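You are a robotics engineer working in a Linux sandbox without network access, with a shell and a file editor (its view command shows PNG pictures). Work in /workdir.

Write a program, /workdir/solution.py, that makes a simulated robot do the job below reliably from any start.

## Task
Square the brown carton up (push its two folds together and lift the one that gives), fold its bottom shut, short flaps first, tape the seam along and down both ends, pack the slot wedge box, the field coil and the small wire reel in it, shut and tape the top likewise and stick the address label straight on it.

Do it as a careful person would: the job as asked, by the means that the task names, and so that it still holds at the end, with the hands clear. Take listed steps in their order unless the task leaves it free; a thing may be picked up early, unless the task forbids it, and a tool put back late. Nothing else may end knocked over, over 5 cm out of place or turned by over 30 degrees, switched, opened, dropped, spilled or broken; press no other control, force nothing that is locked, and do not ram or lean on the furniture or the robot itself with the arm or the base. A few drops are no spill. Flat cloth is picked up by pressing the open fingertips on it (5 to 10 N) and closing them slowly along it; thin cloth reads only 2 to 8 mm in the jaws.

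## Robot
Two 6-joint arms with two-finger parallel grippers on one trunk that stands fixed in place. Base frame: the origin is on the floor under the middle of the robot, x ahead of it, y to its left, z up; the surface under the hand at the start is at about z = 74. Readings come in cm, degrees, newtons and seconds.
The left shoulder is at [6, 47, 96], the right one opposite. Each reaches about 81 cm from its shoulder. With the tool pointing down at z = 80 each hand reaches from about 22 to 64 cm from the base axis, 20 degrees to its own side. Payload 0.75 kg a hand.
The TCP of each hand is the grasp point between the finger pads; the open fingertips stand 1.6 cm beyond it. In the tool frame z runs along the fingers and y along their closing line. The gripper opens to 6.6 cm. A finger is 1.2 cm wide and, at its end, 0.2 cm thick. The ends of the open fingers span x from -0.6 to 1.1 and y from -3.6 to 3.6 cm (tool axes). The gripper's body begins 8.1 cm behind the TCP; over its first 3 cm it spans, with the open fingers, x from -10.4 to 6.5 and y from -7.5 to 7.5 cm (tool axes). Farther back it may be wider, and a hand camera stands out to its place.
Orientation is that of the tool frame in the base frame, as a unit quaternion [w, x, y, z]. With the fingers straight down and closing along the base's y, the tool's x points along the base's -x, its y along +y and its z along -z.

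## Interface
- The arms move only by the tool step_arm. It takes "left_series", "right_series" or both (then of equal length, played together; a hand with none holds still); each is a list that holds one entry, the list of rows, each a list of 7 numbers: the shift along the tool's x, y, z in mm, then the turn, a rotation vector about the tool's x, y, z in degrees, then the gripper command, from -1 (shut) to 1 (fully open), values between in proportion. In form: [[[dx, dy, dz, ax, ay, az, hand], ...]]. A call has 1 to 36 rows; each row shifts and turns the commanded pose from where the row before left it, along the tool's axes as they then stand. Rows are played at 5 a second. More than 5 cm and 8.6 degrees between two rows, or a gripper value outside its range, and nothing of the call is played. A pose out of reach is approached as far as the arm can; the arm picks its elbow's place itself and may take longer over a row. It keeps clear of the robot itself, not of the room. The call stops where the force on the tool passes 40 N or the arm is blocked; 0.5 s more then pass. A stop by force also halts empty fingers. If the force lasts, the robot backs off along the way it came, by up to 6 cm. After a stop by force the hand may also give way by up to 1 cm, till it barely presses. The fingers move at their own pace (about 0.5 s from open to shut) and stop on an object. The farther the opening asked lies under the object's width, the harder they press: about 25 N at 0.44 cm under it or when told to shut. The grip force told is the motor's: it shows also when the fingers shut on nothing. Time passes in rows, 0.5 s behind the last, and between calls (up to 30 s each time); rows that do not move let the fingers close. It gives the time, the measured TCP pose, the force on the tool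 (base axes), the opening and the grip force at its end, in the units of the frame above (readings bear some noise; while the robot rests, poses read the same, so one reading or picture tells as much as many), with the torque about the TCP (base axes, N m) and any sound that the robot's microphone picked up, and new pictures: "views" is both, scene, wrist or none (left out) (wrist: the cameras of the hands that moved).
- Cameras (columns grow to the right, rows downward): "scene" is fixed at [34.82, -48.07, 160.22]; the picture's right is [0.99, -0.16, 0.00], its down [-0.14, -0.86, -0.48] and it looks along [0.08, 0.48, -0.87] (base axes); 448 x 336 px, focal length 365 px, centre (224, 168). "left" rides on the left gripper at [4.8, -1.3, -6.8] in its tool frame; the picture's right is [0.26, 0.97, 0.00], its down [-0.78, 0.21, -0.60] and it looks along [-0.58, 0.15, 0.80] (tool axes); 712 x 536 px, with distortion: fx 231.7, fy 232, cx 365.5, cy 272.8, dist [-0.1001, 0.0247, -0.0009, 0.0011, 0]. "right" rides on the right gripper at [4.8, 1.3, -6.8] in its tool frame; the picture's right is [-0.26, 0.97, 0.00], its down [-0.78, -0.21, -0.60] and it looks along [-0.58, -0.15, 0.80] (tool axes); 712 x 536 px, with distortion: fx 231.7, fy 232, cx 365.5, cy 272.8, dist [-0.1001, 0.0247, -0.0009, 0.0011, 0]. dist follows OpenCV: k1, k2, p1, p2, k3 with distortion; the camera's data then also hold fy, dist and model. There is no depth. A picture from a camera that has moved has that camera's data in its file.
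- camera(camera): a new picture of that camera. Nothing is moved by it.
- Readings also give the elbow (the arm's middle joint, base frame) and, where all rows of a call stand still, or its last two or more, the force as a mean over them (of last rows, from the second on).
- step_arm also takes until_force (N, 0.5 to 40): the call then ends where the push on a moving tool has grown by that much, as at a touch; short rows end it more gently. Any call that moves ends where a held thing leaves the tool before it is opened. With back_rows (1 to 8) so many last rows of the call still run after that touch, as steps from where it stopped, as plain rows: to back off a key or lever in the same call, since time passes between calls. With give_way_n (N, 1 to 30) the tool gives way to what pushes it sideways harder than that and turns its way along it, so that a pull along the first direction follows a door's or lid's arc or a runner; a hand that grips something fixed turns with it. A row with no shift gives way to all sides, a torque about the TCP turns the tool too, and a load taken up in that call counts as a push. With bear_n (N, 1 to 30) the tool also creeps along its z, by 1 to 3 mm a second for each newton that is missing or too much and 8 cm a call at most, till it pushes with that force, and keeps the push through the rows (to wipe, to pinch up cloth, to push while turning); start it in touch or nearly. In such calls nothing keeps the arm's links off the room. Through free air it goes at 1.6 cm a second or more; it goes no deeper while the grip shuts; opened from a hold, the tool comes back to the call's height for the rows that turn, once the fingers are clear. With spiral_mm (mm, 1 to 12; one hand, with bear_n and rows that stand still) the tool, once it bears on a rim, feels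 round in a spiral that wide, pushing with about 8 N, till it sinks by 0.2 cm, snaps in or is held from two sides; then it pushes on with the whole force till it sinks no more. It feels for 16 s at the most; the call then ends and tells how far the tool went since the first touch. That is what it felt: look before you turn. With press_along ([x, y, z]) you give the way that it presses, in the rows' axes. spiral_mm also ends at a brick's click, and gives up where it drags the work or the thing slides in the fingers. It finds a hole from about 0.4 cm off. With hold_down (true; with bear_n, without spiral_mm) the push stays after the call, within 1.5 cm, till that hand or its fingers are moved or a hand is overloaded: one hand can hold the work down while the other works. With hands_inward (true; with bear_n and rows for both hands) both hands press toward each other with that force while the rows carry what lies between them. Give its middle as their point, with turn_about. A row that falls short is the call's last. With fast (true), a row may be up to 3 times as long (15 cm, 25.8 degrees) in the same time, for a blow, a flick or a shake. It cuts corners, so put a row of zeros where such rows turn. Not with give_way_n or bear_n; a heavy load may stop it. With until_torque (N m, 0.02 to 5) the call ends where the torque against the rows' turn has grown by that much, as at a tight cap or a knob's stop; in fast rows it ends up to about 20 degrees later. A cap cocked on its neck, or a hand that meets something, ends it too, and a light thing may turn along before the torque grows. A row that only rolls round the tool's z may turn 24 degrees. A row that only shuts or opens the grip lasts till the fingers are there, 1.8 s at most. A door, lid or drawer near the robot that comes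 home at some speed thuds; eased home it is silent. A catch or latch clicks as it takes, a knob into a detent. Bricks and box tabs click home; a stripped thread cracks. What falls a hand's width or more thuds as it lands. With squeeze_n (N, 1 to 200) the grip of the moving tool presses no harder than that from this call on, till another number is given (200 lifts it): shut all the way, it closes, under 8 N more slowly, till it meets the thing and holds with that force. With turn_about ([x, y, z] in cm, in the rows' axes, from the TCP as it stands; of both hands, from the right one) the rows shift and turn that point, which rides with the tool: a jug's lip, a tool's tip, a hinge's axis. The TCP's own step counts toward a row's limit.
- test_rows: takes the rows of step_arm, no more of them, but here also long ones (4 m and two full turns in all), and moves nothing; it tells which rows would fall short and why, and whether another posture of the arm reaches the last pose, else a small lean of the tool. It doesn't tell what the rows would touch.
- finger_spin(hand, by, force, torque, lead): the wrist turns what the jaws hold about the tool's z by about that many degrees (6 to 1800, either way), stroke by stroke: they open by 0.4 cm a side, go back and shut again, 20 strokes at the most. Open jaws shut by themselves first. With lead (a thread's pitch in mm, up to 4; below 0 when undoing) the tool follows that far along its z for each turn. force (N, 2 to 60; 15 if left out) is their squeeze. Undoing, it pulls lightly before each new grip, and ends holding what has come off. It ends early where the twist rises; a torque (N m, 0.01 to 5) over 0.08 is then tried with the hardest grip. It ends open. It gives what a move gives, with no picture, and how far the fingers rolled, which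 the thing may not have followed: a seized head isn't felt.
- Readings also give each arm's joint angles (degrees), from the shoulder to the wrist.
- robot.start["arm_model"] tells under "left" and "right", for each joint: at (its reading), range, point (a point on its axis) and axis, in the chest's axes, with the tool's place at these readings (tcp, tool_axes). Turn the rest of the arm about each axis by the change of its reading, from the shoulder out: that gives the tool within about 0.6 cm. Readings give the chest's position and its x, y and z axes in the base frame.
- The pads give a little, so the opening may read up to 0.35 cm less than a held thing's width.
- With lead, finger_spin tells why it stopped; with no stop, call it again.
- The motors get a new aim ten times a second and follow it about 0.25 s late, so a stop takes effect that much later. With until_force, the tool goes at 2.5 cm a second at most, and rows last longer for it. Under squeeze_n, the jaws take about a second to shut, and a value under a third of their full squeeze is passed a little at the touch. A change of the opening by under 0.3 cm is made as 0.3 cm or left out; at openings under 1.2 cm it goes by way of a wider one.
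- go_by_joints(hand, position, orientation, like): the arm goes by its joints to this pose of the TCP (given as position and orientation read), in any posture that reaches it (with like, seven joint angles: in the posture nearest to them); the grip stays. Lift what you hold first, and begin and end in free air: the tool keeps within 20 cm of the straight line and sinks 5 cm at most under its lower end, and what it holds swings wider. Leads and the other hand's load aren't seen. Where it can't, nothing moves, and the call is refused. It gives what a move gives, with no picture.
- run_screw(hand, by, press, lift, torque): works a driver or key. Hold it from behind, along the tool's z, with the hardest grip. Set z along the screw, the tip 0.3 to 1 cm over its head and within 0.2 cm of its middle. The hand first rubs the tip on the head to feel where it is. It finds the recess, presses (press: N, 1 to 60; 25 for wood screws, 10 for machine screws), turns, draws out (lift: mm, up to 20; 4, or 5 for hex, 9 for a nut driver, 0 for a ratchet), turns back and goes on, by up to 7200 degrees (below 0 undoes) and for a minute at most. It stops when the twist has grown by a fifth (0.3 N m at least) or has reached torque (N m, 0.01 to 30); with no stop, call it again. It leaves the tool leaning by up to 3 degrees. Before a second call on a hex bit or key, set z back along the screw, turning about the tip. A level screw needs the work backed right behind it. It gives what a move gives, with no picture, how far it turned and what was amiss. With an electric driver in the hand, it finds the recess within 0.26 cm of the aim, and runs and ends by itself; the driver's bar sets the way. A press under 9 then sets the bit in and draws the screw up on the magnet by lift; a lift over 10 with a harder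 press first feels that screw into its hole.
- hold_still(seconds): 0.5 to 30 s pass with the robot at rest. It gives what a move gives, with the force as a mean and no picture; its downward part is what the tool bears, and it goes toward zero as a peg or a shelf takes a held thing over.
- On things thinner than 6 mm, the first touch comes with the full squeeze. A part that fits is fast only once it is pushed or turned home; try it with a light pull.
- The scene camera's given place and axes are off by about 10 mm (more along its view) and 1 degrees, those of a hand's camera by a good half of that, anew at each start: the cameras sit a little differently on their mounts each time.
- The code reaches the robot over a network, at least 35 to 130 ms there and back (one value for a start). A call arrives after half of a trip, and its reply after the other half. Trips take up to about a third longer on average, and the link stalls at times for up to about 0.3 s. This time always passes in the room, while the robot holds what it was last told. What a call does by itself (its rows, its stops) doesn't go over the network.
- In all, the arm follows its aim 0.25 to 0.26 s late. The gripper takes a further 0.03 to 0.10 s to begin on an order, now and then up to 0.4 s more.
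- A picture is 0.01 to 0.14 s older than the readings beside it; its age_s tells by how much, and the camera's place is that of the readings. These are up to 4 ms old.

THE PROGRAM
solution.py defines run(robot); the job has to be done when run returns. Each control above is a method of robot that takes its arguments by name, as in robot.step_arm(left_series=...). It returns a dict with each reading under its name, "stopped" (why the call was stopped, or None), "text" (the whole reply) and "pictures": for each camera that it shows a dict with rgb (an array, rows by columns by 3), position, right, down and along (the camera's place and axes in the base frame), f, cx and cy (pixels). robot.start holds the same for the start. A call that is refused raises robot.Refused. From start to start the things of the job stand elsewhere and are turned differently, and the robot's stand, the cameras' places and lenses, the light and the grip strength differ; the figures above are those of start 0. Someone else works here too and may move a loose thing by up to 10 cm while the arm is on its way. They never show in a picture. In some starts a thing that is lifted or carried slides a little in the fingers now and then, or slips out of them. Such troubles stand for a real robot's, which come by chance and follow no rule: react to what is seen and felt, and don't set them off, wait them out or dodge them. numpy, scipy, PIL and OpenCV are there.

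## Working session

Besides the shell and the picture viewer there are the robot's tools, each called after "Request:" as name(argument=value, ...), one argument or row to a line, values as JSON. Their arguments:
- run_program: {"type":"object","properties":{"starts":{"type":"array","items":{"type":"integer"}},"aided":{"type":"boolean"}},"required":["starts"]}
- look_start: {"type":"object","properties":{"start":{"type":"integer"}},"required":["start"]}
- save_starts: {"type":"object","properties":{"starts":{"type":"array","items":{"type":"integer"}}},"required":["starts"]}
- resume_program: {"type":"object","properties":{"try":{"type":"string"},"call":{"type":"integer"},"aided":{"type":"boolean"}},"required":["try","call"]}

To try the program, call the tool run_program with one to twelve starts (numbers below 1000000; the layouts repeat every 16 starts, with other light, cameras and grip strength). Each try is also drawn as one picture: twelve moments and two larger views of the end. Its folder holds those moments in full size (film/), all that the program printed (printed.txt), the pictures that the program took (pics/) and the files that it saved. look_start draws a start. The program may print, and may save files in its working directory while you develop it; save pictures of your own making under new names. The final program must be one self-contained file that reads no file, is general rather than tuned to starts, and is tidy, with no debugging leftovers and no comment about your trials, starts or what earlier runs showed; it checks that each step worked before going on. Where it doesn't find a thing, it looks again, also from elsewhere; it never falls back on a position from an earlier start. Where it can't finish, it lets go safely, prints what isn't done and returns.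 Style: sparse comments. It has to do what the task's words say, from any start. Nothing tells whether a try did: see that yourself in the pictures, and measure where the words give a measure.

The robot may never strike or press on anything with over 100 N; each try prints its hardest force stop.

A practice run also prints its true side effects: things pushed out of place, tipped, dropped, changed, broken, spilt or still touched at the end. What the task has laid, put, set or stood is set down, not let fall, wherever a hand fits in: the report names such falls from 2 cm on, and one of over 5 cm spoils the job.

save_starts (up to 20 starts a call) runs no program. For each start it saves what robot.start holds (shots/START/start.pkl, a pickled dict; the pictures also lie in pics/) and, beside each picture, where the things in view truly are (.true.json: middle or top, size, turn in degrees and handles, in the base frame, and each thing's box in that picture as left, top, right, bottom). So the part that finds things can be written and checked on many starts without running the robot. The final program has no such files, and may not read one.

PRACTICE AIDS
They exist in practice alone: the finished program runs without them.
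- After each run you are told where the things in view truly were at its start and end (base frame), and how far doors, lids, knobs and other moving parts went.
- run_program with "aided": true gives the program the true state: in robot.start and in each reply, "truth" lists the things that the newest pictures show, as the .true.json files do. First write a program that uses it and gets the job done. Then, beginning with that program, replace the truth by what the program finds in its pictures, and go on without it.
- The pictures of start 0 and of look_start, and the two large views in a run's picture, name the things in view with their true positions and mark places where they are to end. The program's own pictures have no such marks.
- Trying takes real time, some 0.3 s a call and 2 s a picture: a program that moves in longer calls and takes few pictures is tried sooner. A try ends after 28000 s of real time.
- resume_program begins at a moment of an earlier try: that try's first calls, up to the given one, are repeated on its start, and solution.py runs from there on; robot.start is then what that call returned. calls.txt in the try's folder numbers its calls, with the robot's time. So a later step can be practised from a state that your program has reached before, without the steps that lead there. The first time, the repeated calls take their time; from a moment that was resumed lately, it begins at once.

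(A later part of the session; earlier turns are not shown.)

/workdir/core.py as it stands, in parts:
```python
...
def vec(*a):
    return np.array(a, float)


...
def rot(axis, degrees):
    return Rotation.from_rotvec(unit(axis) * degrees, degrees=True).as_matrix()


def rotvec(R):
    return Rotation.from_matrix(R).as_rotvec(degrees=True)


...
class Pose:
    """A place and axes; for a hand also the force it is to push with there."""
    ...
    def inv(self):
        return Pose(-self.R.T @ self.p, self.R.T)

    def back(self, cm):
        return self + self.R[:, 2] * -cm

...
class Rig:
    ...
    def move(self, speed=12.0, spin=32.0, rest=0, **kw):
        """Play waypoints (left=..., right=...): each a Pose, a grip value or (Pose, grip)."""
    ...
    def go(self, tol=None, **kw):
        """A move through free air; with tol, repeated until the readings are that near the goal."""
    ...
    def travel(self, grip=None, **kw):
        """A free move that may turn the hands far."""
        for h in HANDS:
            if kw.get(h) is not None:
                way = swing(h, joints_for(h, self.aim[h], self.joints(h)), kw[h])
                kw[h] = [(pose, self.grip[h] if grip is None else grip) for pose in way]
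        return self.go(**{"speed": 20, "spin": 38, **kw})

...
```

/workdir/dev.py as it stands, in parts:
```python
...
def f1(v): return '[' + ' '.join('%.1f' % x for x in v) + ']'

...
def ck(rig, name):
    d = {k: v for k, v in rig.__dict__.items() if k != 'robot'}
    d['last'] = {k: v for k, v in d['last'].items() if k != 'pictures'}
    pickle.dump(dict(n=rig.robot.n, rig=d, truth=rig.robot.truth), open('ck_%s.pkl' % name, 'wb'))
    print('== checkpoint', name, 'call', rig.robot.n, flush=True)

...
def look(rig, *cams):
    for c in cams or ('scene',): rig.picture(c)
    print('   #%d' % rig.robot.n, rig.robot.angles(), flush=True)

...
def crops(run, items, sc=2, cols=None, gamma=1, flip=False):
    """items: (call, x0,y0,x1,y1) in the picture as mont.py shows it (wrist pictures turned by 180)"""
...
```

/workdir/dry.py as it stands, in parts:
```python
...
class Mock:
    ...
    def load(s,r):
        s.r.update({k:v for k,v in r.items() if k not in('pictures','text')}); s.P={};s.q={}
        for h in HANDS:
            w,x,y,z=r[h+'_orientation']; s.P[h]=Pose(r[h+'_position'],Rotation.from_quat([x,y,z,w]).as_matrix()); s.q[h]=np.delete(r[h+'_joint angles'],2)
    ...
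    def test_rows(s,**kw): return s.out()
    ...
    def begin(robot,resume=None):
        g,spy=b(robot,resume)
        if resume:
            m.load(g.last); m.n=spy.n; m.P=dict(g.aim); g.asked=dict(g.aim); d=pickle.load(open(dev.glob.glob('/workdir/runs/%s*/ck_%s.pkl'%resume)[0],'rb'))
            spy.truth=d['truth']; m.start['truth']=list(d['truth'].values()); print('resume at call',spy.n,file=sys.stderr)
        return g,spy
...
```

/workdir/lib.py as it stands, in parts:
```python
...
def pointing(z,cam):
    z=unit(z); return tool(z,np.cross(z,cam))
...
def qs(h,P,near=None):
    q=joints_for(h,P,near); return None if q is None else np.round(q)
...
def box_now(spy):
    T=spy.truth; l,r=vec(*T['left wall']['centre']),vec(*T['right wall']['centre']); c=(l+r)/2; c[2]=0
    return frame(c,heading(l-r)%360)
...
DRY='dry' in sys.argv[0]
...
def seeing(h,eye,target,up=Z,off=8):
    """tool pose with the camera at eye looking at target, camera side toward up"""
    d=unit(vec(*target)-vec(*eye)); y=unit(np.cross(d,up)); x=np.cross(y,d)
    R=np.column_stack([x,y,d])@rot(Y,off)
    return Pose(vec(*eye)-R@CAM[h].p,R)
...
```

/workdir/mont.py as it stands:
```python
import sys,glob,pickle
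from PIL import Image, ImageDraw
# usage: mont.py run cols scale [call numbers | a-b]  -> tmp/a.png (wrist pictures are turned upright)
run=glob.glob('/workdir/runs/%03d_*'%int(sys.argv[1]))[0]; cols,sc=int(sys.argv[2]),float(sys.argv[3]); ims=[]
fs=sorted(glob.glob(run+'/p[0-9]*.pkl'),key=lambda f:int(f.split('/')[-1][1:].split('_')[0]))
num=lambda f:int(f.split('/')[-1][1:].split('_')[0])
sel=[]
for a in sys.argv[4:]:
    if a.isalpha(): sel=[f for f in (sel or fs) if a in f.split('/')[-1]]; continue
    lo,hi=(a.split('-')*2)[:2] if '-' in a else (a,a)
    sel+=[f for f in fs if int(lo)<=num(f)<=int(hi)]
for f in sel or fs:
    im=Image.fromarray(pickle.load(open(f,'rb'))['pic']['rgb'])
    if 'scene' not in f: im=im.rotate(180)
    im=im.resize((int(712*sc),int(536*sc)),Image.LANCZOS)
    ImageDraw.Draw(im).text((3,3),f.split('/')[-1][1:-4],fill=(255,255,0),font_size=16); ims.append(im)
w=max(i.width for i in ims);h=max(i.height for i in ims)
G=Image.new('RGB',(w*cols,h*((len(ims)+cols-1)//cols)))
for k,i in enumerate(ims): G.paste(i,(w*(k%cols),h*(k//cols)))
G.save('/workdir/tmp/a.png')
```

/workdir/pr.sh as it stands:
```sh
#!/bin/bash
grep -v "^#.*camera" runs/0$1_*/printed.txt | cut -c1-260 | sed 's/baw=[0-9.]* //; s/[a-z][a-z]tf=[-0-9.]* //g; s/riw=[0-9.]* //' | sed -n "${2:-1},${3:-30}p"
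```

Request:
resume_program(
  try="060_start8",
  call=266,
  aided=true,
)

```text
start 8: the program ran to its end; ended at 414 s after 55 calls; force stops 0; side effects: none; picture: runs/062_start8/film.png
truly, at the start (base frame, cm): brown carton middle [46.4, 6.7, 74.2], turned -86.0 degrees; slot wedge box middle [42.7, 32.4, 76.1], turned -86.0 degrees; brown carton inside top [42.0, 6.4, 81.8], turned -86.0 degrees; field coil middle [51.3, 37.8, 76.2], turned -86.0 degrees; small wire reel middle [52.0, 28.0, 76.5], turned -86.0 degrees; address label middle [35.3, -33.2, 81.5], turned -82.0 degrees; packing board middle [47.5, 32.7, 74.3], turned -86.0 degrees; brown carton back bottom flap middle [38.6, -8.8, 75.1], turned to 0.0 degrees (shut 90.0, open 0.0); brown carton back wall middle [47.5, -8.2, 75.1], turned to 178.0 degrees (shut 90.0, open 0.0); brown carton front bottom flap middle [37.6, 6.1, 74.2], turned to 0.0 degrees (shut 90.0, open 0.0); brown carton left bottom flap middle [37.8, 9.2, 74.8], turned to 0.0 degrees (shut 90.0, open 0.0); brown carton left wall middle [46.2, 9.8, 74.8], turned to 2.0 degrees (shut 90.0, open 0.0); label feeder middle [38.6, -32.7, 77.7], turned -82.0 degrees; brown carton back top flap middle [56.4, -7.6, 75.1], turned to 0.0 degrees (shut 90.0, open 0.0); brown carton left top flap middle [54.7, 10.4, 74.8], turned to 0.0 degrees (shut 90.0, open 0.0); brown carton front top flap middle [55.3, 7.4, 74.2], turned to 0.0 degrees (shut 90.0, open 0.0)
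truly, at the end (base frame, cm): brown carton middle [41.3, 2.5, 79.2], turned -36.0 degrees; slot wedge box middle [44.6, 35.0, 76.1], turned -96.0 degrees; field coil middle [54.0, 38.8, 76.2], turned -96.0 degrees; small wire reel middle [53.0, 29.1, 76.5], turned -97.0 degrees; address label middle [35.3, -33.2, 81.5], turned -82.0 degrees; brown carton left wall middle [28.3, 2.4, 79.2], turned to 88.5 degrees (shut 90.0, open 0.0); brown carton left top flap middle [31.4, 0.3, 83.9], turned to 90.2 degrees (shut 90.0, open 0.0); label feeder middle [38.6, -32.7, 77.7], turned -82.0 degrees; brown carton front top flap middle [39.0, -0.6, 84.3], turned to 90.1 degrees (shut 90.0, open 0.0); brown carton back top flap middle [34.8, -7.0, 84.3], turned to 90.2 degrees (shut 90.0, open 0.0); brown carton back wall middle [32.6, -10.1, 79.2], turned to 91.5 degrees (shut 90.0, open 0.0); brown carton right top flap middle [42.4, -7.9, 83.9], turned to 90.9 degrees (shut 90.0, open 0.0); blue tape gun middle [56.2, -39.3, 76.9], turned 92.0 degrees; brown carton right wall middle [45.6, -10.1, 79.2], turned to 88.5 degrees (shut 90.0, open 0.0); packing board middle [49.4, 34.6, 74.3], turned -97.0 degrees
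truly, parts that move: brown carton back bottom flap turns from 90 (shut) to 0 (open) degrees: 0 at the start, 0 to 90.1 on the way, 90.1 at the end; brown carton back wall turns from 90 (shut) to 0 (open) degrees: 178 at the start, 91.5 to 178 on the way, 91.5 at the end; brown carton front bottom flap turns from 90 (shut) to 0 (open) degrees: 0 at the start, 0 to 90.3 on the way, 90.1 at the end; brown carton left bottom flap turns from 90 (shut) to 0 (open) degrees: 0 at the start, 0 to 90 on the way, 89.8 at the end; brown carton left wall turns from 90 (shut) to 0 (open) degrees: 2 at the start, 2 to 88.5 on the way, 88.5 at the end; brown carton back top flap turns from 90 (shut) to 0 (open) degrees: 0 at the start, 0 to 90.4 on the way, 90.2 at the end; brown carton left top flap turns from 90 (shut) to 0 (open) degrees: 0 at the start, -1.5 to 170.7 on the way, 90.2 at the end; brown carton front top flap turns from 90 (shut) to 0 (open) degrees: 0 at the start, 0 to 90.4 on the way, 90.1 at the end
] true [12.8 -0.1 84.0] [ 94.  32.  74. -62.  69.  43.] [3.3 2.  3.2]
z0 -3.2649318115316994
#297 mv t=369.3 | R[15.2 10.8 98.5] F[3 -19 -5] w2.2
      roller read [14.1 0.9 82.0] true [16.4 0.1 83.6] [ 98.  40.  63. -62.  75.  40.] [4.  3.4 2.2]
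#299 mv t=370.3 | R[13.1 12.7 94.7] F[4 -21 -3] w2.2
#300 mv t=372.5 | R[17.9 10.8 90.7] F[-3 0 1] w2.2 heard: rip
      roller read [8.9 -0.4 76.9] true [12.0 -0.8 77.9] [ 96.  51.  63. -71.  77.  45.] [ 3.4  6.3 -3.1]
#302 mv t=375.3 | R[23.1 6.7 96.5] F[-5 19 -2] w2.2
      roller read [10.4 -0.8 77.3] true [13.2 -0.6 78.4] [ 86.  27.  86. -59.  52.  53.] [ 2.3  3.4 -1.5]
#304 mv t=377.2 | R[18.2 9.6 95.8] F[1 -16 -4] w2.2
      roller read [14.1 -0.2 77.4] true [17.0 -0.0 78.5] [ 93.  34.  75. -60.  62.  50.] [3.4 5.1 1.5]
#306 mv t=382.5 | R[43.9 -20.5 117.9] F[-9 -5 -13] w2.2 heard: snap
#307 mv t=384.2 | L[43.6 3.5 90.1] F[2 -1 -6] w6.6
#308 mv t=388.2 | L[25.1 9.8 86.5] F[4 -5 -9] w6.6 left hand out of reach, approached as far as the arm can: row 17 (row 17: the arm would meet the robot's body; short by 1.6 cm and 4.0 degrees)
   #310 batf=90.2 frtf=90.1 letf=90.2 ritf=90.9 | carton [41.3 2.5 79.2] yaw -36 tilt 90 pe gun [44.4 -22.3 112.4] yaw -105 tilt 87
#311 mv t=393.7 | R[58.9 -45.3 93.3] F[-20 6 -5] w2.2
#312 mv t=395.5 | R[58.7 -44.9 80.8] F[-3 1 0] w2.2
#313 mv t=396.9 | R[59.0 -45.1 77.5] F[-18 4 4] w2.2
#314 mv t=398.2 | R[59.2 -45.2 77.5] F[6 -2 -1] w5.0
#315 mv t=400.4 | R[58.9 -50.7 89.9] F[3 -1 -6] w5.0
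   #316 batf=90.2 frtf=90.1 letf=90.2 ritf=90.9 | carton [41.3 2.5 79.2] yaw -36 tilt 90 pe gun [56.2 -39.3 76.9] yaw 92 tilt 0
== checkpoint b call 316
{'name': 'address label', 'centre': [35.3, -33.2, 81.5], 'size': [6.0, 10.0, 0.0], 'yaw': -82.0, 'tilt': 0, 'foot_top_z': [81.4, 81.6]} {'name': 'label feeder', 'centre': [38.6, -32.7, 77.7], 'size': [12.0, 11.8, 7.5], 'yaw': -82.0, 'tilt': 0, 'foot_top_z': [74.0, 81.5]}
#317 mv t=403.4 | R[30.6 -39.4 82.5] F[3 -4 1] w5.0 right hand out of reach, approached as far as the arm can: row 12 (row 12: the arm would meet the robot's body; short by 1.8 cm and 3.0 degrees)
   #318 batf=90.2 frtf=90.1 letf=90.2 ritf=90.9 | carton [41.3 2.5 79.2] yaw -36 tilt 90 pe gun [56.2 -39.3 76.9] yaw 92 tilt 0
#319 mv t=408.9 | R[30.7 -36.3 84.2] F[-1 -1 -7] w5.0
#320 mv t=414.1 | R[30.4 -33.0 86.0] F[9 4 -3] w5.0
   #321 batf=90.2 frtf=90.1 letf=90.2 ritf=90.9 | carton [41.3 2.5 79.2] yaw -36 tilt 90 pe gun [56.2 -39.3 76.9] yaw 92 tilt 0
== checkpoint c call 321
```

```bash
cd /workdir && cp exp.py e062.py; ./pr.sh 62 8 40 | cut -c1-170; python3 mont.py 62 3 0.6 301 309 310 318 321 303
```

```text
#273 mv t=325.7 | R[58.8 -45.3 96.4] F[2 -0 -11] w2.2
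#274 mv t=331.1 | L[33.3 -2.0 94.9] F[8 -15 -2] w6.6
#275 mv t=333.8 | L[33.8 -1.8 86.1] F[1 0 18] w6.5
   #276 | carton [41.1 2.3 79.2] yaw -36 tilt 90 pe gun [56.6 -39.3 96.1] yaw 90 tilt 8
#277 mv t=339.2 | R[54.1 -16.3 108.7] F[13 6 -5] w2.2
   #279 | carton [41.1 2.3 79.2] yaw -36 tilt 90 pe gun [54.6 -17.7 103.0] yaw -19 tilt 90
      roller read [-17.9 -0.3 88.6] true [-17.8 0.5 88.7] [ 26.  17.  74.  26.  51. -38.] [1.  3.9 1.6]
== checkpoint a call 279
#280 mv t=341.1 | R[50.8 -14.3 99.8] F[1 1 1] w2.2
#281 mv t=341.9 | R[50.9 -14.3 99.1] F[-2 -3 -0] w2.2
#282 mv t=344.7 | R[48.6 -12.2 103.8] F[7 -0 -13] w2.2 heard: rip, snap, rip
      roller read [-11.3 0.0 83.6] true [-12.1 0.3 83.7] [ 34.  13.  89.  24.  39. -37.] [-2.4 -7.3 -0.8]
#284 mv t=347.3 | R[45.7 -10.2 105.5] F[10 6 8] w2.2 heard: rip
      roller read [-7.3 -0.2 85.4] true [-7.3 0.4 85.7] [ 39.  10.  90.  18.  38. -25.] [-0.6  4.3  1.3]
#286 mv t=349.3 | R[41.5 -7.4 105.4] F[11 10 4] w2.2 heard: rip
      roller read [-4.1 0.2 85.1] true [-4.0 0.5 85.6] [48.  7. 93.  2. 35. -9.] [-2.   3.5  0.4]
#288 mv t=351.1 | L[31.4 -0.3 90.1] F[5 -12 -4] w6.6
#289 mv t=352.6 | L[38.5 9.7 90.1] F[6 -10 -3] w6.6
#290 mv t=358.1 | L[43.2 3.5 90.0] F[-13 9 0] w6.6
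#291 mv t=363.3 | R[23.3 5.6 100.9] F[1 -14 1] w2.2 heard: rip, rip, rip, rip
      roller read [5.1 0.2 83.9] true [7.1 -0.6 85.7] [ 88.  25.  83. -63.  62.  40.] [-2.4 -3.3  3.1]
#293 mv t=364.4 | L[40.7 -0.2 88.7] F[-13 12 1] w6.6
#294 mv t=366.1 | L[40.9 -0.1 86.8] F[8 -3 29] w6.5 heard: rip
#295 mv t=367.7 | R[18.6 8.4 99.3] F[1 -17 -5] w2.2 heard: rip
      roller read [10.6 0.8 82.3] true [12.8 -0.1 84.0] [ 94.  32.  74. -62.  69.  43.] [3.3 2.  3.2]
z0 -3.2649318115316994
#297 mv t=369.3 | R[15.2 10.8 98.5] F[3 -19 -5] w2.2
      roller read [14.1 0.9 82.0] true [16.4 0.1 83.6] [ 98.  40.  63. -62.  75.  40.] [4.  3.4 2.2]
#299 mv t=370.3 | R[13.1 12.7 94.7] F[4 -21 -3] w2.2
#300 mv t=372.5 | R[17.9 10.8 90.7] F[-3 0 1] w2.2 heard: rip
      roller read [8.9 -0.4 76.9] true [12.0 -0.8 77.9] [ 96.  51.  63. -71.  77.  45.] [ 3.4  6.3 -3.1]
#302 mv t=375.3 | R[23.1 6.7 96.5] F[-5 19 -2] w2.2
      roller read [10.4 -0.8 77.3] true [13.2 -0.6 78.4] [ 86.  27.  86. -59.  52.  53.] [ 2.3  3.4 -1.5]
```

View /workdir/tmp/a.png

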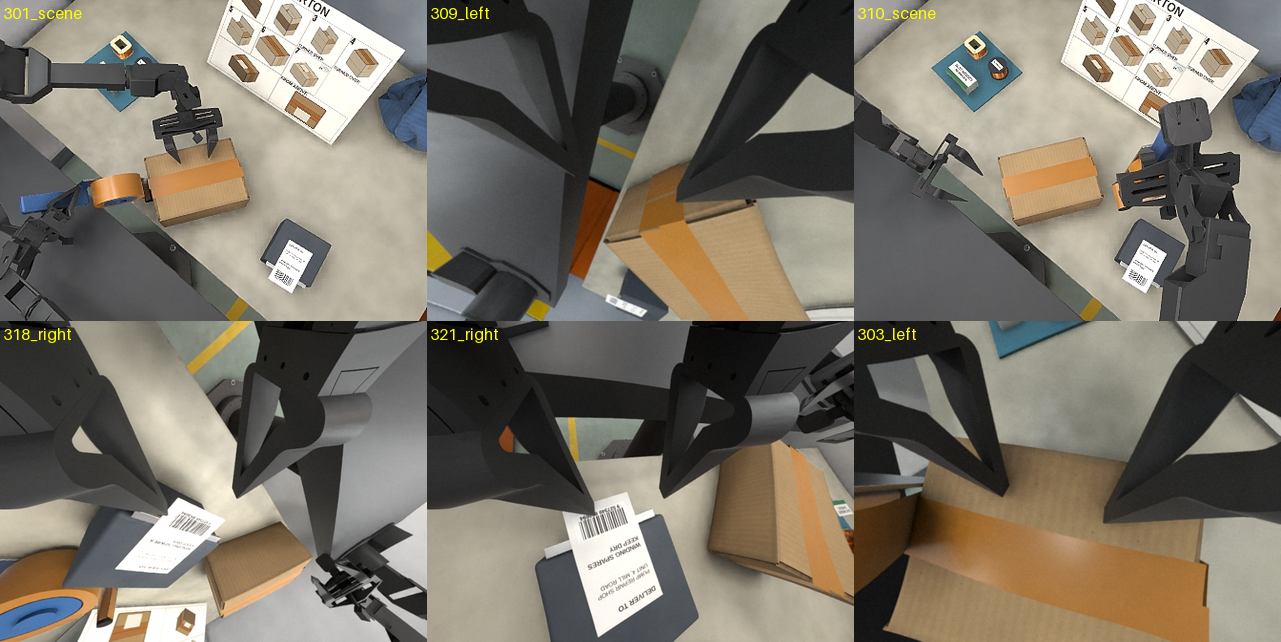

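```bash
cd /workdir && python3 - <<'EOF'
from dev import *
crops(62,[(283,150,0,560,300),(285,150,0,560,300),(287,150,0,560,300),(318,200,50,610,350)],sc=1.3,cols=2)
EOF
./pr.sh 45 1 12 | cut -c1-170; ls runs/062_start8/film
```

```text
[36.8 -3.7  0. ] 144.52466797179
#146 mv t=162.1 | R[51.3 -13.6 106.4] F[18 9 -1] w2.2
#147 mv t=164.9 | R[48.6 -11.4 111.9] F[1 -4 -10] w2.2 heard: rip
   #148 babf=85.4 frbf=90.4 lebf=92.5 ribf=92.2 | carton [32.2 -9.9 86.6] yaw -35 tilt 90 pe gun [49.5 -12.9 106.1] yaw -28 tilt 90
      roller read [-11.1 -0.3 91.7] true [-12.2 0.2 91.5] [ 35.  12.  74.  19.  53. -29.] [-2.2 -7.3  0. ]
#149 mv t=167.5 | R[45.7 -9.7 113.2] F[13 10 7] w2.2 heard: rip
   #150 babf=90.1 frbf=90.5 lebf=92.7 ribf=92.2 | carton [32.2 -9.9 86.6] yaw -35 tilt 90 pe gun [46.4 -11.1 107.5] yaw -22 tilt 91
      roller read [-7.4 -0.1 93.0] true [-8.1 0.3 93.0] [ 39.  10.  75.  14.  53. -20.] [-1.7  3.5  0.5]
#151 mv t=169.3 | R[41.7 -7.0 113.0] F[11 10 7] w2.2 heard: rip
   #152 babf=90.1 frbf=90.5 lebf=93.2 ribf=92.2 | carton [32.2 -9.9 86.6] yaw -35 tilt 90 pe gun [42.9 -8.6 107.8] yaw -25 tilt 91
      roller read [-4.7 0.0 92.6] true [-5.2 0.1 93.0] [ 48.   7.  79.   1.  49. -10.] [-2.8  3.5  0.6]
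#153 mv t=171.2 | L[31.5 0.5 97.1] F[5 -13 -2] w6.6
00_279s.png
01_293s.png
02_311s.png
03_312s.png
04_331s.png
05_334s.png
06_339s.png
07_358s.png
08_373s.png
09_388s.png
10_400s.png
11_414s.png
```

View /workdir/tmp/a.png

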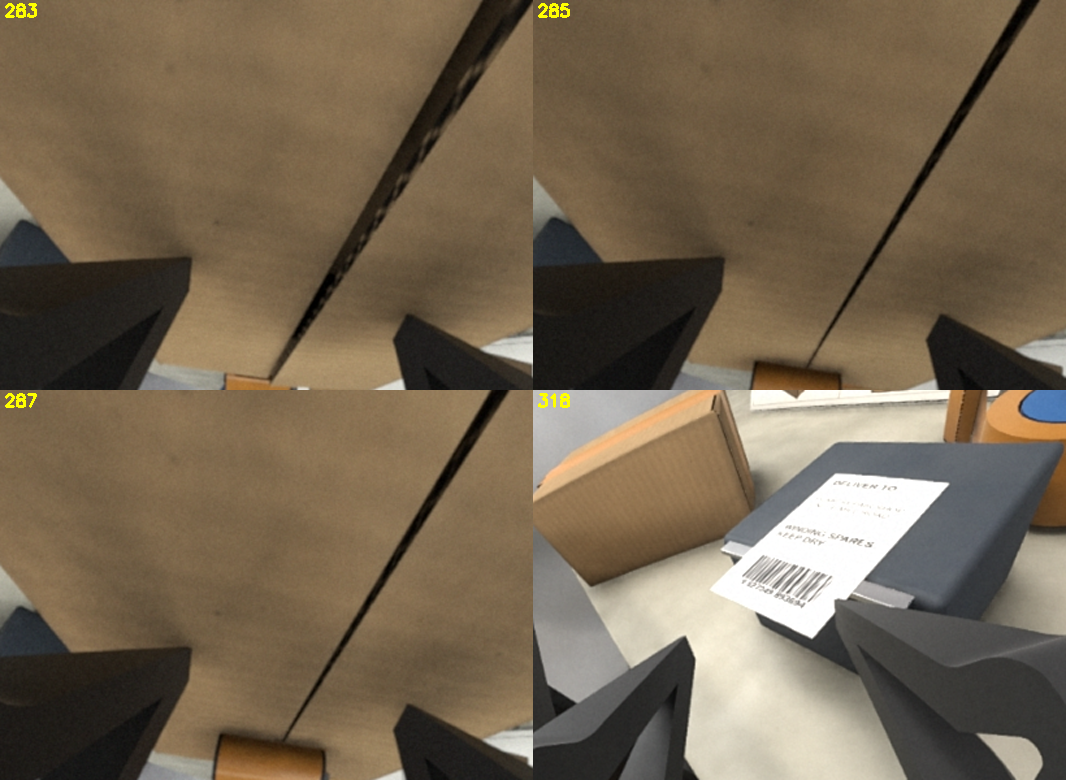

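```bash
cd /workdir && python3 - <<'EOF'
from lib import *
def LP(p,head,pitch,s):
    z=rot(Z,head)@rot(Y,pitch)@X; return Pose(p,pointing(z,s*rot(Z,head)@Y))
for s in (1,-1):
  for pitch in (20,30,45):
    print(s,pitch,[qs('right',LP((x,-33,81.5),hd,pitch,s)) for x,hd in ((29,8),(33,34),(30,-24))],qs('right',LP((31,-4,85),-35,pitch,s)))
EOF
```

```text
1 20 [array([  69.,   37.,  164., -124.,   81.,  -72.]), array([ 17.,  37., 164., 164.,  91., -96.]), array([ 72.,  32., 145., -82.,  70., -94.])] [  80.   58.   62.  -60.  100. -143.]
1 30 [array([  63.,   23.,  165., -128.,   65.,  -82.]), array([ 19.,  23., 164., 166.,  67., -92.]), array([  69.,   24.,  147.,  -82.,   61., -101.])] [  78.   53.   65.  -53.   94. -144.]
1 45 [array([  53.,    7.,  163., -125.,   38., -102.]), array([ 22.,   8., 160., 164.,  33., -85.]), array([  61.,   13.,  147.,  -76.,   47., -117.])] [  75.   47.   69.  -42.   85. -148.]
-1 20 [array([  69.,   37.,  164., -124.,   81.,  108.]), array([ 17.,  37., 164., 164.,  91.,  84.]), array([ 72.,  32., 145., -82.,  70.,  86.])] [ 80.  58.  62. -60. 100.  37.]
-1 30 [array([  63.,   23.,  165., -128.,   65.,   98.]), array([ 19.,  23., 164., 166.,  67.,  88.]), array([ 69.,  24., 147., -82.,  61.,  79.])] [ 78.  53.  65. -53.  94.  36.]
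-1 45 [array([  53.,    7.,  163., -125.,   38.,   78.]), array([ 22.,   8., 160., 164.,  33.,  95.]), array([ 61.,  13., 147., -76.,  47.,  63.])] [ 75.  47.  69. -42.  85.  32.]
```

```bash
cd /workdir && cat > exp.py <<'EOF'
from lib import *
def run(robot):
    g,spy=begin(robot,('062','c')); top=84.4
    B=box_now(spy); t=spy.truth['address label']; L=Pose(t['centre'],rot(Z,t['yaw']+90))
    g.go(right=g.aim['right']+10*Z)
    g.travel(right=seeing('right',B@vec(-21,3,top+10),B@vec(-10.5,0,top-4))); look(g,'right')
    def say(): 
        look(g,'scene','right'); print('    ',spy.fresh.get('address label'),spy.fresh.get('label feeder',{}).get('centre'))
    rel,pitch=62,18
    z=rot(Z,rel)@rot(Y,pitch)@X; K=Pose((-3.9,-1.9,0),pointing(z,-rot(Z,rel)@Y))
    P=L@K
    g.travel(right=P.back(6)+8*Z,grip=.2); g.go(right=P.back(5),tol=.3); say()
    g.go(right=P,speed=5); say(); ck(g,'a')
    g.move(right=-1.,rest=3); say()
    g.move(right=P+L.R@vec(-3,0,1.5),speed=4); say()
    g.move(right=P+L.R@vec(-5,0,5),speed=4); say()
    g.go(right=P+L.R@vec(-3,0,12),speed=6); say(); ck(g,'b')
    T=B@Pose((0,3.8,top),rot(Z,180))
    g.travel(right=T@K+9*Z,speed=12); say()
    g.travel(left=seeing('left',B@vec(0,-12,top+9),B@vec(0,3,top+3))); look(g,'left')
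    ck(g,'c')
EOF
python3 dry.py 8
```

```text
dry ok: calls 349 rows 157resume at call 321
DRY call 322 right room/pos/q 25.054465897821274 [ 30.4 -33.   88. ] [  29.4  -15.8  149.     2.1   20.9 -149.9] jump 6
```

Request:
resume_program(
  try="062_start8",
  call=321,
  aided=true,
)

```text
start 8: the program ran to its end; ended at 450 s after 28 calls; force stops 0; side effects: none; picture: runs/063_start8/film.png
truly, at the start (base frame, cm): brown carton middle [46.4, 6.7, 74.2], turned -86.0 degrees; slot wedge box middle [42.7, 32.4, 76.1], turned -86.0 degrees; brown carton inside top [42.0, 6.4, 81.8], turned -86.0 degrees; field coil middle [51.3, 37.8, 76.2], turned -86.0 degrees; small wire reel middle [52.0, 28.0, 76.5], turned -86.0 degrees; address label middle [35.3, -33.2, 81.5], turned -82.0 degrees; packing board middle [47.5, 32.7, 74.3], turned -86.0 degrees; brown carton back bottom flap middle [38.6, -8.8, 75.1], turned to 0.0 degrees (shut 90.0, open 0.0); brown carton back wall middle [47.5, -8.2, 75.1], turned to 178.0 degrees (shut 90.0, open 0.0); brown carton front bottom flap middle [37.6, 6.1, 74.2], turned to 0.0 degrees (shut 90.0, open 0.0); brown carton left bottom flap middle [37.8, 9.2, 74.8], turned to 0.0 degrees (shut 90.0, open 0.0); brown carton left wall middle [46.2, 9.8, 74.8], turned to 2.0 degrees (shut 90.0, open 0.0); label feeder middle [38.6, -32.7, 77.7], turned -82.0 degrees; brown carton back top flap middle [56.4, -7.6, 75.1], turned to 0.0 degrees (shut 90.0, open 0.0); brown carton left top flap middle [54.7, 10.4, 74.8], turned to 0.0 degrees (shut 90.0, open 0.0); brown carton front top flap middle [55.3, 7.4, 74.2], turned to 0.0 degrees (shut 90.0, open 0.0)
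truly, at the end (base frame, cm): brown carton middle [41.4, 2.4, 79.2], turned -36.0 degrees; slot wedge box middle [44.6, 35.0, 76.1], turned -96.0 degrees; field coil middle [54.0, 38.8, 76.2], turned -96.0 degrees; small wire reel middle [53.0, 29.1, 76.5], turned -97.0 degrees; address label middle [35.3, -33.2, 81.5], turned -82.0 degrees; brown carton front top flap middle [39.1, -0.7, 84.3], turned to 90.1 degrees (shut 90.0, open 0.0); brown carton left top flap middle [31.5, 0.2, 83.9], turned to 90.1 degrees (shut 90.0, open 0.0); brown carton back top flap middle [34.9, -7.2, 84.3], turned to 90.2 degrees (shut 90.0, open 0.0); brown carton right top flap middle [42.5, -8.0, 83.9], turned to 90.9 degrees (shut 90.0, open 0.0); brown carton left wall middle [28.4, 2.4, 79.2], turned to 88.5 degrees (shut 90.0, open 0.0); brown carton back wall middle [32.6, -10.2, 79.2], turned to 91.5 degrees (shut 90.0, open 0.0); brown carton right wall middle [45.6, -10.2, 79.2], turned to 88.5 degrees (shut 90.0, open 0.0); label feeder middle [38.6, -32.7, 77.7], turned -82.0 degrees; packing board middle [49.4, 34.6, 74.3], turned -97.0 degrees; carton leaflet middle [77.3, -2.6, 87.3], turned -87.0 degrees; blue tape gun middle [56.2, -39.3, 76.9], turned 92.0 degrees
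truly, parts that move: brown carton back bottom flap turns from 90 (shut) to 0 (open) degrees: 0 at the start, 0 to 0 on the way, 0 at the end; brown carton back wall turns from 90 (shut) to 0 (open) degrees: 178 at the start, 91.5 to 178 on the way, 91.5 at the end; brown carton front bottom flap turns from 90 (shut) to 0 (open) degrees: 0 at the start, 0 to 90.3 on the way, 90.1 at the end; brown carton left bottom flap turns from 90 (shut) to 0 (open) degrees: 0 at the start, 0 to 0 on the way, 0 at the end; brown carton left wall turns from 90 (shut) to 0 (open) degrees: 2 at the start, 2 to 88.5 on the way, 88.5 at the end; brown carton back top flap turns from 90 (shut) to 0 (open) degrees: 0 at the start, 0 to 90.4 on the way, 90.2 at the end; brown carton left top flap turns from 90 (shut) to 0 (open) degrees: 0 at the start, 0 to 90.4 on the way, 90.1 at the end; brown carton front top flap turns from 90 (shut) to 0 (open) degrees: 0 at the start, 0 to 90.1 on the way, 90.1 at the end
 carton [41.3 2.5 79.2] yaw -36 tilt 90 pe gun [56.2 -39.3 76.9] yaw 92 tilt 0
     {'name': 'address label', 'centre': [35.3, -33.2, 81.5], 'size': [6.0, 10.0, 0.0], 'yaw': -82.0, 'tilt': 0, 'foot_top_z': [81.4, 81.6]} [38.6, -32.7, 77.7]
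== checkpoint a call 331
#332 mv t=432.6 | R[29.7 -40.5 88.7] F[-1 0 5] w0.0
   #334 batf=90.2 frtf=90.1 letf=90.2 ritf=90.9 | carton [41.3 2.5 79.2] yaw -36 tilt 90 pe gun [56.2 -39.3 76.9] yaw 92 tilt 0
     {'name': 'address label', 'centre': [35.3, -33.2, 81.5], 'size': [6.0, 10.0, 0.0], 'yaw': -82.0, 'tilt': 0, 'foot_top_z': [81.4, 81.6]} [38.6, -32.7, 77.7]
#335 mv t=433.4 | R[29.7 -40.5 88.7] F[-0 0 4] w0.0 right hand out of reach, approached as far as the arm can: row 1 (row 1: the arm would meet the robot's body; short by 1.1 cm and 1.0 degrees)
   #337 batf=90.2 frtf=90.1 letf=90.2 ritf=90.9 | carton [41.3 2.5 79.2] yaw -36 tilt 90 pe gun [56.2 -39.3 76.9] yaw 92 tilt 0
     {'name': 'address label', 'centre': [35.3, -33.2, 81.5], 'size': [6.0, 10.0, 0.0], 'yaw': -82.0, 'tilt': 0, 'foot_top_z': [81.4, 81.6]} [38.6, -32.7, 77.7]
#338 mv t=434.3 | R[29.6 -40.5 88.7] F[-0 0 5] w0.0 right hand out of reach, approached as far as the arm can: row 1 (row 1: the arm would meet the robot's body; short by 0.8 cm and 0.0 degrees)
   #340 batf=90.2 frtf=90.1 letf=90.2 ritf=90.9 | carton [41.3 2.5 79.2] yaw -36 tilt 90 pe gun [56.2 -39.3 76.9] yaw 92 tilt 0
     {'name': 'address label', 'centre': [35.3, -33.2, 81.5], 'size': [6.0, 10.0, 0.0], 'yaw': -82.0, 'tilt': 0, 'foot_top_z': [81.4, 81.6]} [38.6, -32.7, 77.7]
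#341 mv t=436.2 | R[28.9 -36.2 93.6] F[6 -5 -5] w0.0
   #343 batf=90.2 frtf=90.1 letf=90.2 ritf=90.9 | carton [41.3 2.5 79.2] yaw -36 tilt 90 pe gun [56.2 -39.3 76.9] yaw 92 tilt 0
     {'name': 'address label', 'centre': [35.3, -33.2, 81.5], 'size': [6.0, 10.0, 0.0], 'yaw': -82.0, 'tilt': 0, 'foot_top_z': [81.4, 81.6]} [38.6, -32.7, 77.7]
== checkpoint b call 343
#344 mv t=441.7 | R[29.7 -23.0 93.4] F[-7 -7 -1] w0.0
#345 mv t=447.1 | R[30.8 -6.2 93.3] F[-1 2 4] w0.0
   #347 batf=90.2 frtf=90.1 letf=90.2 ritf=90.9 | carton [41.3 2.5 79.2] yaw -36 tilt 90
     {'name': 'address label', 'centre': [35.3, -33.2, 81.5], 'size': [6.0, 10.0, 0.0], 'yaw': -82.0, 'tilt': 0, 'foot_top_z': [81.4, 81.6]} [38.6, -32.7, 77.7]
#348 mv t=450.4 | L[39.9 2.5 87.1] F[-12 7 4] w6.6
   #349 batf=90.2 frtf=90.1 letf=90.1 ritf=90.9 | carton [41.4 2.4 79.2] yaw -36 tilt 90 pe gun [56.2 -39.3 76.9] yaw 92 tilt 0
== checkpoint c call 349
```

```bash
cd /workdir && ./pr.sh 63 1 16 | grep -v "address\|batf" | cut -c1-260; python3 mont.py 63 2 0.7 324 327 328 349
```

```text
#322 mv t=415.8 | R[30.6 -32.9 96.2] F[0 0 -6] w5.0
#323 mv t=423.5 | R[50.1 -18.4 85.8] F[-16 -5 3] w5.0
   #324 | carton [41.3 2.5 79.2] yaw -36 tilt 90 pe gun [56.2 -39.3 76.9] yaw 92 tilt 0
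#325 mv t=429.0 | R[29.7 -41.0 91.4] F[5 -5 -7] w4.0
#326 mv t=430.0 | R[29.6 -40.6 88.8] F[-0 -1 5] w4.0 right hand out of reach, approached as far as the arm can: row 2 (row 2: the arm would meet the robot's body; short by 1.7 cm and 1.0 degrees)
   #328 | carton [41.3 2.5 79.2] yaw -36 tilt 90 pe gun [56.2 -39.3 76.9] yaw 92 tilt 0
#329 mv t=430.9 | R[29.7 -40.6 88.8] F[1 -2 4] w4.0 right hand out of reach, approached as far as the arm can: row 1 (row 1: the arm would meet the robot's body; short by 0.9 cm and 0.0 degrees)
   #331 | carton [41.3 2.5 79.2] yaw -36 tilt 90 pe gun [56.2 -39.3 76.9] yaw 92 tilt 0
== checkpoint a call 331
#332 mv t=432.6 | R[29.7 -40.5 88.7] F[-1 0 5] w0.0
   #334 | carton [41.3 2.5 79.2] yaw -36 tilt 90 pe gun [56.2 -39.3 76.9] yaw 92 tilt 0
#335 mv t=433.4 | R[29.7 -40.5 88.7] F[-0 0 4] w0.0 right hand out of reach, approached as far as the arm can: row 1 (row 1: the arm would meet the robot's body; short by 1.1 cm and 1.0 degrees)
   #337 | carton [41.3 2.5 79.2] yaw -36 tilt 90 pe gun [56.2 -39.3 76.9] yaw 92 tilt 0
```

View /workdir/tmp/a.png

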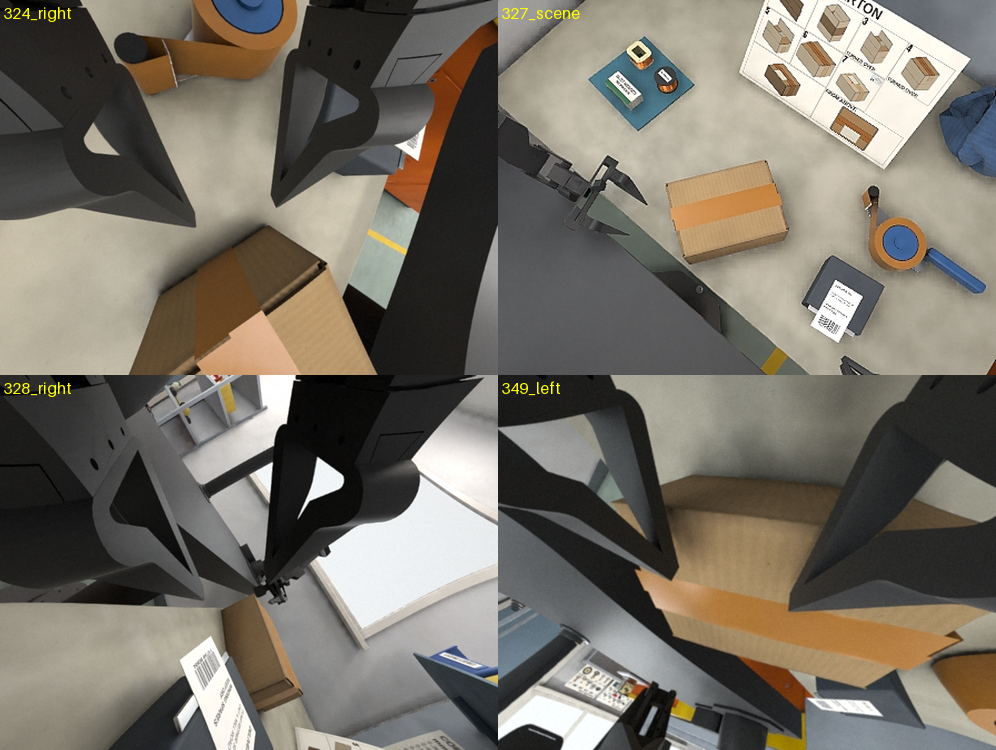

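```bash
cd /workdir && cat > exp.py <<'EOF'
from lib import *
def run(robot):
    g,spy=begin(robot,('062','c'))
    g.go(right=g.aim['right']+12*Z); g.travel(right=Pose((33,-30,98),pointing(rot(Z,40)@rot(Y,50)@X,-Y)))
    out=[]
    for c,v in (((35.3,-33.2),8),((34.2,-33.2),-20),((34.5,-34),30)):
        L=Pose((*c,81.5),rot(Z,v)); print(c,v)
        for pitch in (20,30,40,50):
            s=''
            for rel in (-20,0,20,40,60,80):
                z=rot(Z,rel)@rot(Y,pitch)@X; P=L@Pose((-4.,-1.9*np.sin(np.radians(rel)),0),pointing(z,-rot(Z,rel)@Y))
                k=''
                for Q in (P,P.back(3.5)):
                    d=g.asked['right'].inv()@Q
                    t='' if DRY else robot.test_rows(right_series=[[[float(x) for x in (*(10*d.p),*rotvec(d.R),1)]]])['text']
                    out.append((Q.p,Q.R,t)); k+='x' if 'short' in t else 'o'
                s+=' '+k
            print('  ',pitch,s)
    pickle.dump(out,open('probe.pkl','wb'))
EOF
python3 dry.py 8
```

```text
dry ok: calls 323 rows 17resume at call 321
DRY call 322 right room/pos/q 25.16324457244366 [ 30.4 -33.   88.4] [  29.4  -16.6  148.6    2.    22.  -149.8] jump 7
DRY call 323 right room/pos/q 31.735008372155193 [ 30.7 -32.7  98. ] [  28.9  -28.5  136.8    2.4   44.6 -143.3] jump 5
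```

Request:
resume_program(
  try="062_start8",
  call=321,
)

```text
start 8: the program ran to its end; ended at 426 s after 146 calls; force stops 0; side effects: none; picture: runs/064_start8/film.png
truly, at the start (base frame, cm): brown carton middle [46.4, 6.7, 74.2], turned -86.0 degrees; slot wedge box middle [42.7, 32.4, 76.1], turned -86.0 degrees; brown carton inside top [42.0, 6.4, 81.8], turned -86.0 degrees; field coil middle [51.3, 37.8, 76.2], turned -86.0 degrees; small wire reel middle [52.0, 28.0, 76.5], turned -86.0 degrees; address label middle [35.3, -33.2, 81.5], turned -82.0 degrees; packing board middle [47.5, 32.7, 74.3], turned -86.0 degrees; brown carton back bottom flap middle [38.6, -8.8, 75.1], turned to 0.0 degrees (shut 90.0, open 0.0); brown carton back wall middle [47.5, -8.2, 75.1], turned to 178.0 degrees (shut 90.0, open 0.0); brown carton front bottom flap middle [37.6, 6.1, 74.2], turned to 0.0 degrees (shut 90.0, open 0.0); brown carton left bottom flap middle [37.8, 9.2, 74.8], turned to 0.0 degrees (shut 90.0, open 0.0); brown carton left wall middle [46.2, 9.8, 74.8], turned to 2.0 degrees (shut 90.0, open 0.0); label feeder middle [38.6, -32.7, 77.7], turned -82.0 degrees; brown carton back top flap middle [56.4, -7.6, 75.1], turned to 0.0 degrees (shut 90.0, open 0.0); brown carton left top flap middle [54.7, 10.4, 74.8], turned to 0.0 degrees (shut 90.0, open 0.0); brown carton front top flap middle [55.3, 7.4, 74.2], turned to 0.0 degrees (shut 90.0, open 0.0)
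truly, at the end (base frame, cm): brown carton middle [41.3, 2.5, 79.2], turned -36.0 degrees; slot wedge box middle [44.6, 35.0, 76.1], turned -96.0 degrees; field coil middle [54.0, 38.8, 76.2], turned -96.0 degrees; small wire reel middle [53.0, 29.1, 76.5], turned -97.0 degrees; address label middle [35.3, -33.2, 81.5], turned -82.0 degrees; brown carton left wall middle [28.3, 2.4, 79.2], turned to 88.5 degrees (shut 90.0, open 0.0); brown carton left top flap middle [31.4, 0.3, 83.9], turned to 90.2 degrees (shut 90.0, open 0.0); brown carton front top flap middle [39.0, -0.6, 84.3], turned to 90.1 degrees (shut 90.0, open 0.0); brown carton back top flap middle [34.8, -7.0, 84.3], turned to 90.2 degrees (shut 90.0, open 0.0); label feeder middle [38.6, -32.7, 77.7], turned -82.0 degrees; brown carton back wall middle [32.6, -10.1, 79.2], turned to 91.5 degrees (shut 90.0, open 0.0); brown carton right top flap middle [42.4, -7.9, 83.9], turned to 90.9 degrees (shut 90.0, open 0.0); brown carton right wall middle [45.6, -10.1, 79.2], turned to 88.5 degrees (shut 90.0, open 0.0); blue tape gun middle [56.2, -39.3, 76.9], turned 92.0 degrees; packing board middle [49.4, 34.6, 74.3], turned -97.0 degrees
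truly, parts that move: brown carton back bottom flap turns from 90 (shut) to 0 (open) degrees: 0 at the start, 0 to 0 on the way, 0 at the end; brown carton back wall turns from 90 (shut) to 0 (open) degrees: 178 at the start, 91.5 to 178 on the way, 91.5 at the end; brown carton front bottom flap turns from 90 (shut) to 0 (open) degrees: 0 at the start, 0 to 0 on the way, 0 at the end; brown carton left bottom flap turns from 90 (shut) to 0 (open) degrees: 0 at the start, 0 to 0 on the way, 0 at the end; brown carton left wall turns from 90 (shut) to 0 (open) degrees: 2 at the start, 2 to 88.5 on the way, 88.5 at the end; brown carton back top flap turns from 90 (shut) to 0 (open) degrees: 0 at the start, 0 to 90.2 on the way, 90.2 at the end; brown carton left top flap turns from 90 (shut) to 0 (open) degrees: 0 at the start, 0 to 90.2 on the way, 90.2 at the end; brown carton front top flap turns from 90 (shut) to 0 (open) degrees: 0 at the start, 0 to 90.1 on the way, 90.1 at the end
#322 mv t=415.8 | R[30.6 -32.9 98.2] F[1 -1 -7] w5.0
#323 mv t=418.7 | R[33.0 -30.1 97.8] F[1 -0 6] w5.0
(35.3, -33.2) 8
   20  xx xx xx xx xx xx
   30  ox xx xx xx xx xx
   40  ox ox xx xx xx xx
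   50  oo oo xx xx xx xx
(34.2, -33.2) -20
   20  xx xx xx xx xx xx
   30  ox ox ox xx xx xx
   40  oo ox xx xx xx xx
   50  oo oo oo xo xx xx
(34.5, -34) 30
   20  xx xx xx xx xx xx
   30  xx xx xx xx xx xx
   40  xx xx xx xx xx xx
   50  oo xx xx xx xx xx
```

```bash
cd /workdir && python3 - <<'EOF'
from lib import *
out=pickle.load(open('runs/064_start8/probe.pkl','rb'))
for i in (0,5,14,15,16,18,20,22,24,26,28,30,32,34,36,38,40,42,44,46,47,88,90,91,92):
    p,R,t=out[i]; w=p-20*R[:,2]
    print(i,f1(w),qs('right',Pose(p,R)),t.replace('\n',' ')[:230])
EOF
```

```text
0 [12.9 -29.2 88.3] [  69.   32.  152. -100.   71.   94.] right hand would fall short: row 1 (row 1: the arm would meet the robot's body; short by 0.7 cm and 2.0 degrees; another posture of the arm reaches the last pose)
5 [11.9 -44.8 89.5] [ 21.  47. 174. 173. 110.  85.] right hand would fall short: row 1 (row 1: the arm can't take that pose from this posture; short by 12.0 cm and 28.0 degrees; no clear posture reaches the last pose from here; it does with the tool turned by [-14.0, 27.0, 0.0] deg
14 [14.2 -36.2 91.5] [  53.   23.  164. -138.   65.   95.] right hand would fall short: row 1 (row 1: the arm can't take that pose from this posture; short by 11.4 cm and 22.0 degrees; another posture of the arm reaches the last pose)
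15 [11.2 -36.6 93.2] [  64.   16.  168. -127.   63.   94.] right hand would fall short: row 1 (row 1: the arm would meet the robot's body; short by 2.3 cm and 5.0 degrees; no clear posture reaches the last pose from here; it does with the tool turned by [-13.0, 20.0, -18.0] degrees about 
16 [16.1 -42.5 91.5] [ 24.  25. 168. 176.  73.  89.] right hand would fall short: row 1 (row 1: the arm can't take that pose from this posture; short by 11.3 cm and 22.0 degrees; no clear posture reaches the last pose from here; it does with the tool turned by [-10.0, 7.0, -9.0] deg
18 [19.9 -47.8 91.5] [ -3.  23. 163. 131.  64.  85.] right hand would fall short: row 1 (row 1: joint 6 at its end (1 is at the shoulder); short by 10.9 cm and 27.0 degrees; another posture of the arm reaches the last pose)
20 [25.1 -51.4 91.5] [-13.  23. 152.  96.  59.  96.] right hand would fall short: row 1 (row 1: joint 6 at its end (1 is at the shoulder); short by 11.4 cm and 38.0 degrees; another posture of the arm reaches the last pose)
22 [31.0 -52.9 91.5] [-13.  25. 140.  71.  64. 106.] right hand would fall short: row 1 (row 1: joint 6 at its end (1 is at the shoulder); short by 11.9 cm and 51.0 degrees; another posture of the arm reaches the last pose)
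24 [16.3 -29.9 94.4] [ 59.  14. 153. -98.  47.  73.] every row is in reach
26 [16.2 -35.9 94.4] [  48.   12.  162. -137.   45.   85.] every row is in reach
28 [17.9 -41.6 94.4] [ 24.  11. 166. 176.  47.  90.] right hand would fall short: row 1 (row 1: the arm can't take that pose from this posture; short by 9.4 cm and 15.0 degrees; another posture of the arm reaches the last pose)
30 [21.3 -46.4 94.4] [  2.  12. 162. 130.  46.  96.] right hand would fall short: row 1 (row 1: joint 6 at its end (1 is at the shoulder); short by 9.5 cm and 22.0 degrees; another posture of the arm reaches the last pose)
32 [25.8 -49.6 94.4] [ -7.  14. 153.  93.  48. 107.] right hand would fall short: row 1 (row 1: joint 6 at its end (1 is at the shoulder); short by 10.3 cm and 34.0 degrees; another posture of the arm reaches the last pose)
34 [31.1 -50.9 94.4] [ -9.  19. 142.  68.  55. 114.] right hand would fall short: row 1 (row 1: joint 6 at its end (1 is at the shoulder); short by 11.1 cm and 47.0 degrees; another posture of the arm reaches the last pose)
36 [18.7 -30.4 96.8] [ 53.   8. 151. -89.  36.  56.] every row is in reach
38 [18.6 -35.5 96.8] [  42.    4.  159. -128.   27.   69.] every row is in reach
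40 [20.1 -40.4 96.8] [ 25.   3. 161. 175.  24.  92.] right hand would fall short: row 1 (row 1: the arm can't take that pose from this posture; short by 7.2 cm and 10.0 degrees; another posture of the arm reaches the last pose)
42 [22.9 -44.5 96.8] [  8.   4. 158. 121.  29. 113.] right hand would fall short: row 1 (row 1: joint 6 at its end (1 is at the shoulder); short by 7.5 cm and 17.0 degrees; another posture of the arm reaches the last pose)
44 [26.8 -47.3 96.8] [ -1.   8. 151.  85.  37. 123.] right hand would fall short: row 1 (row 1: joint 6 at its end (1 is at the shoulder); short by 8.8 cm and 29.0 degrees; another posture of the arm reaches the last pose)
46 [31.2 -48.5 96.8] [ -3.  13. 142.  62.  47. 126.] right hand would fall short: row 1 (row 1: joint 6 at its end (1 is at the shoulder); short by 10.0 cm and 43.0 degrees; another posture of the arm reaches the last pose)
47 [31.1 -50.7 99.5] [ -8.   7. 141.  54.  52. 131.] right hand would fall short: row 1 (row 1: joint 6 at its end (1 is at the shoulder); short by 8.8 cm and 41.0 degrees; another posture of the arm reaches the last pose)
88 [17.4 -32.4 96.8] [  52.    6.  156. -105.   32.   61.] every row is in reach
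90 [17.9 -37.4 96.8] [  39.    3.  162. -151.   26.   78.] right hand would fall short: row 1 (row 1: the arm can't take that pose from this posture; short by 7.3 cm and 9.0 degrees; another posture of the arm reaches the last pose)
91 [15.8 -38.1 99.5] [  42.  -11.  165. -131.   19.   60.] every row is in reach
92 [20.0 -41.6 96.8] [ 21.   2. 162. 151.  26. 101.] right hand would fall short: row 1 (row 1: joint 6 at its end (1 is at the shoulder); short by 6.7 cm and 12.0 degrees; another posture of the arm reaches the last pose)
```

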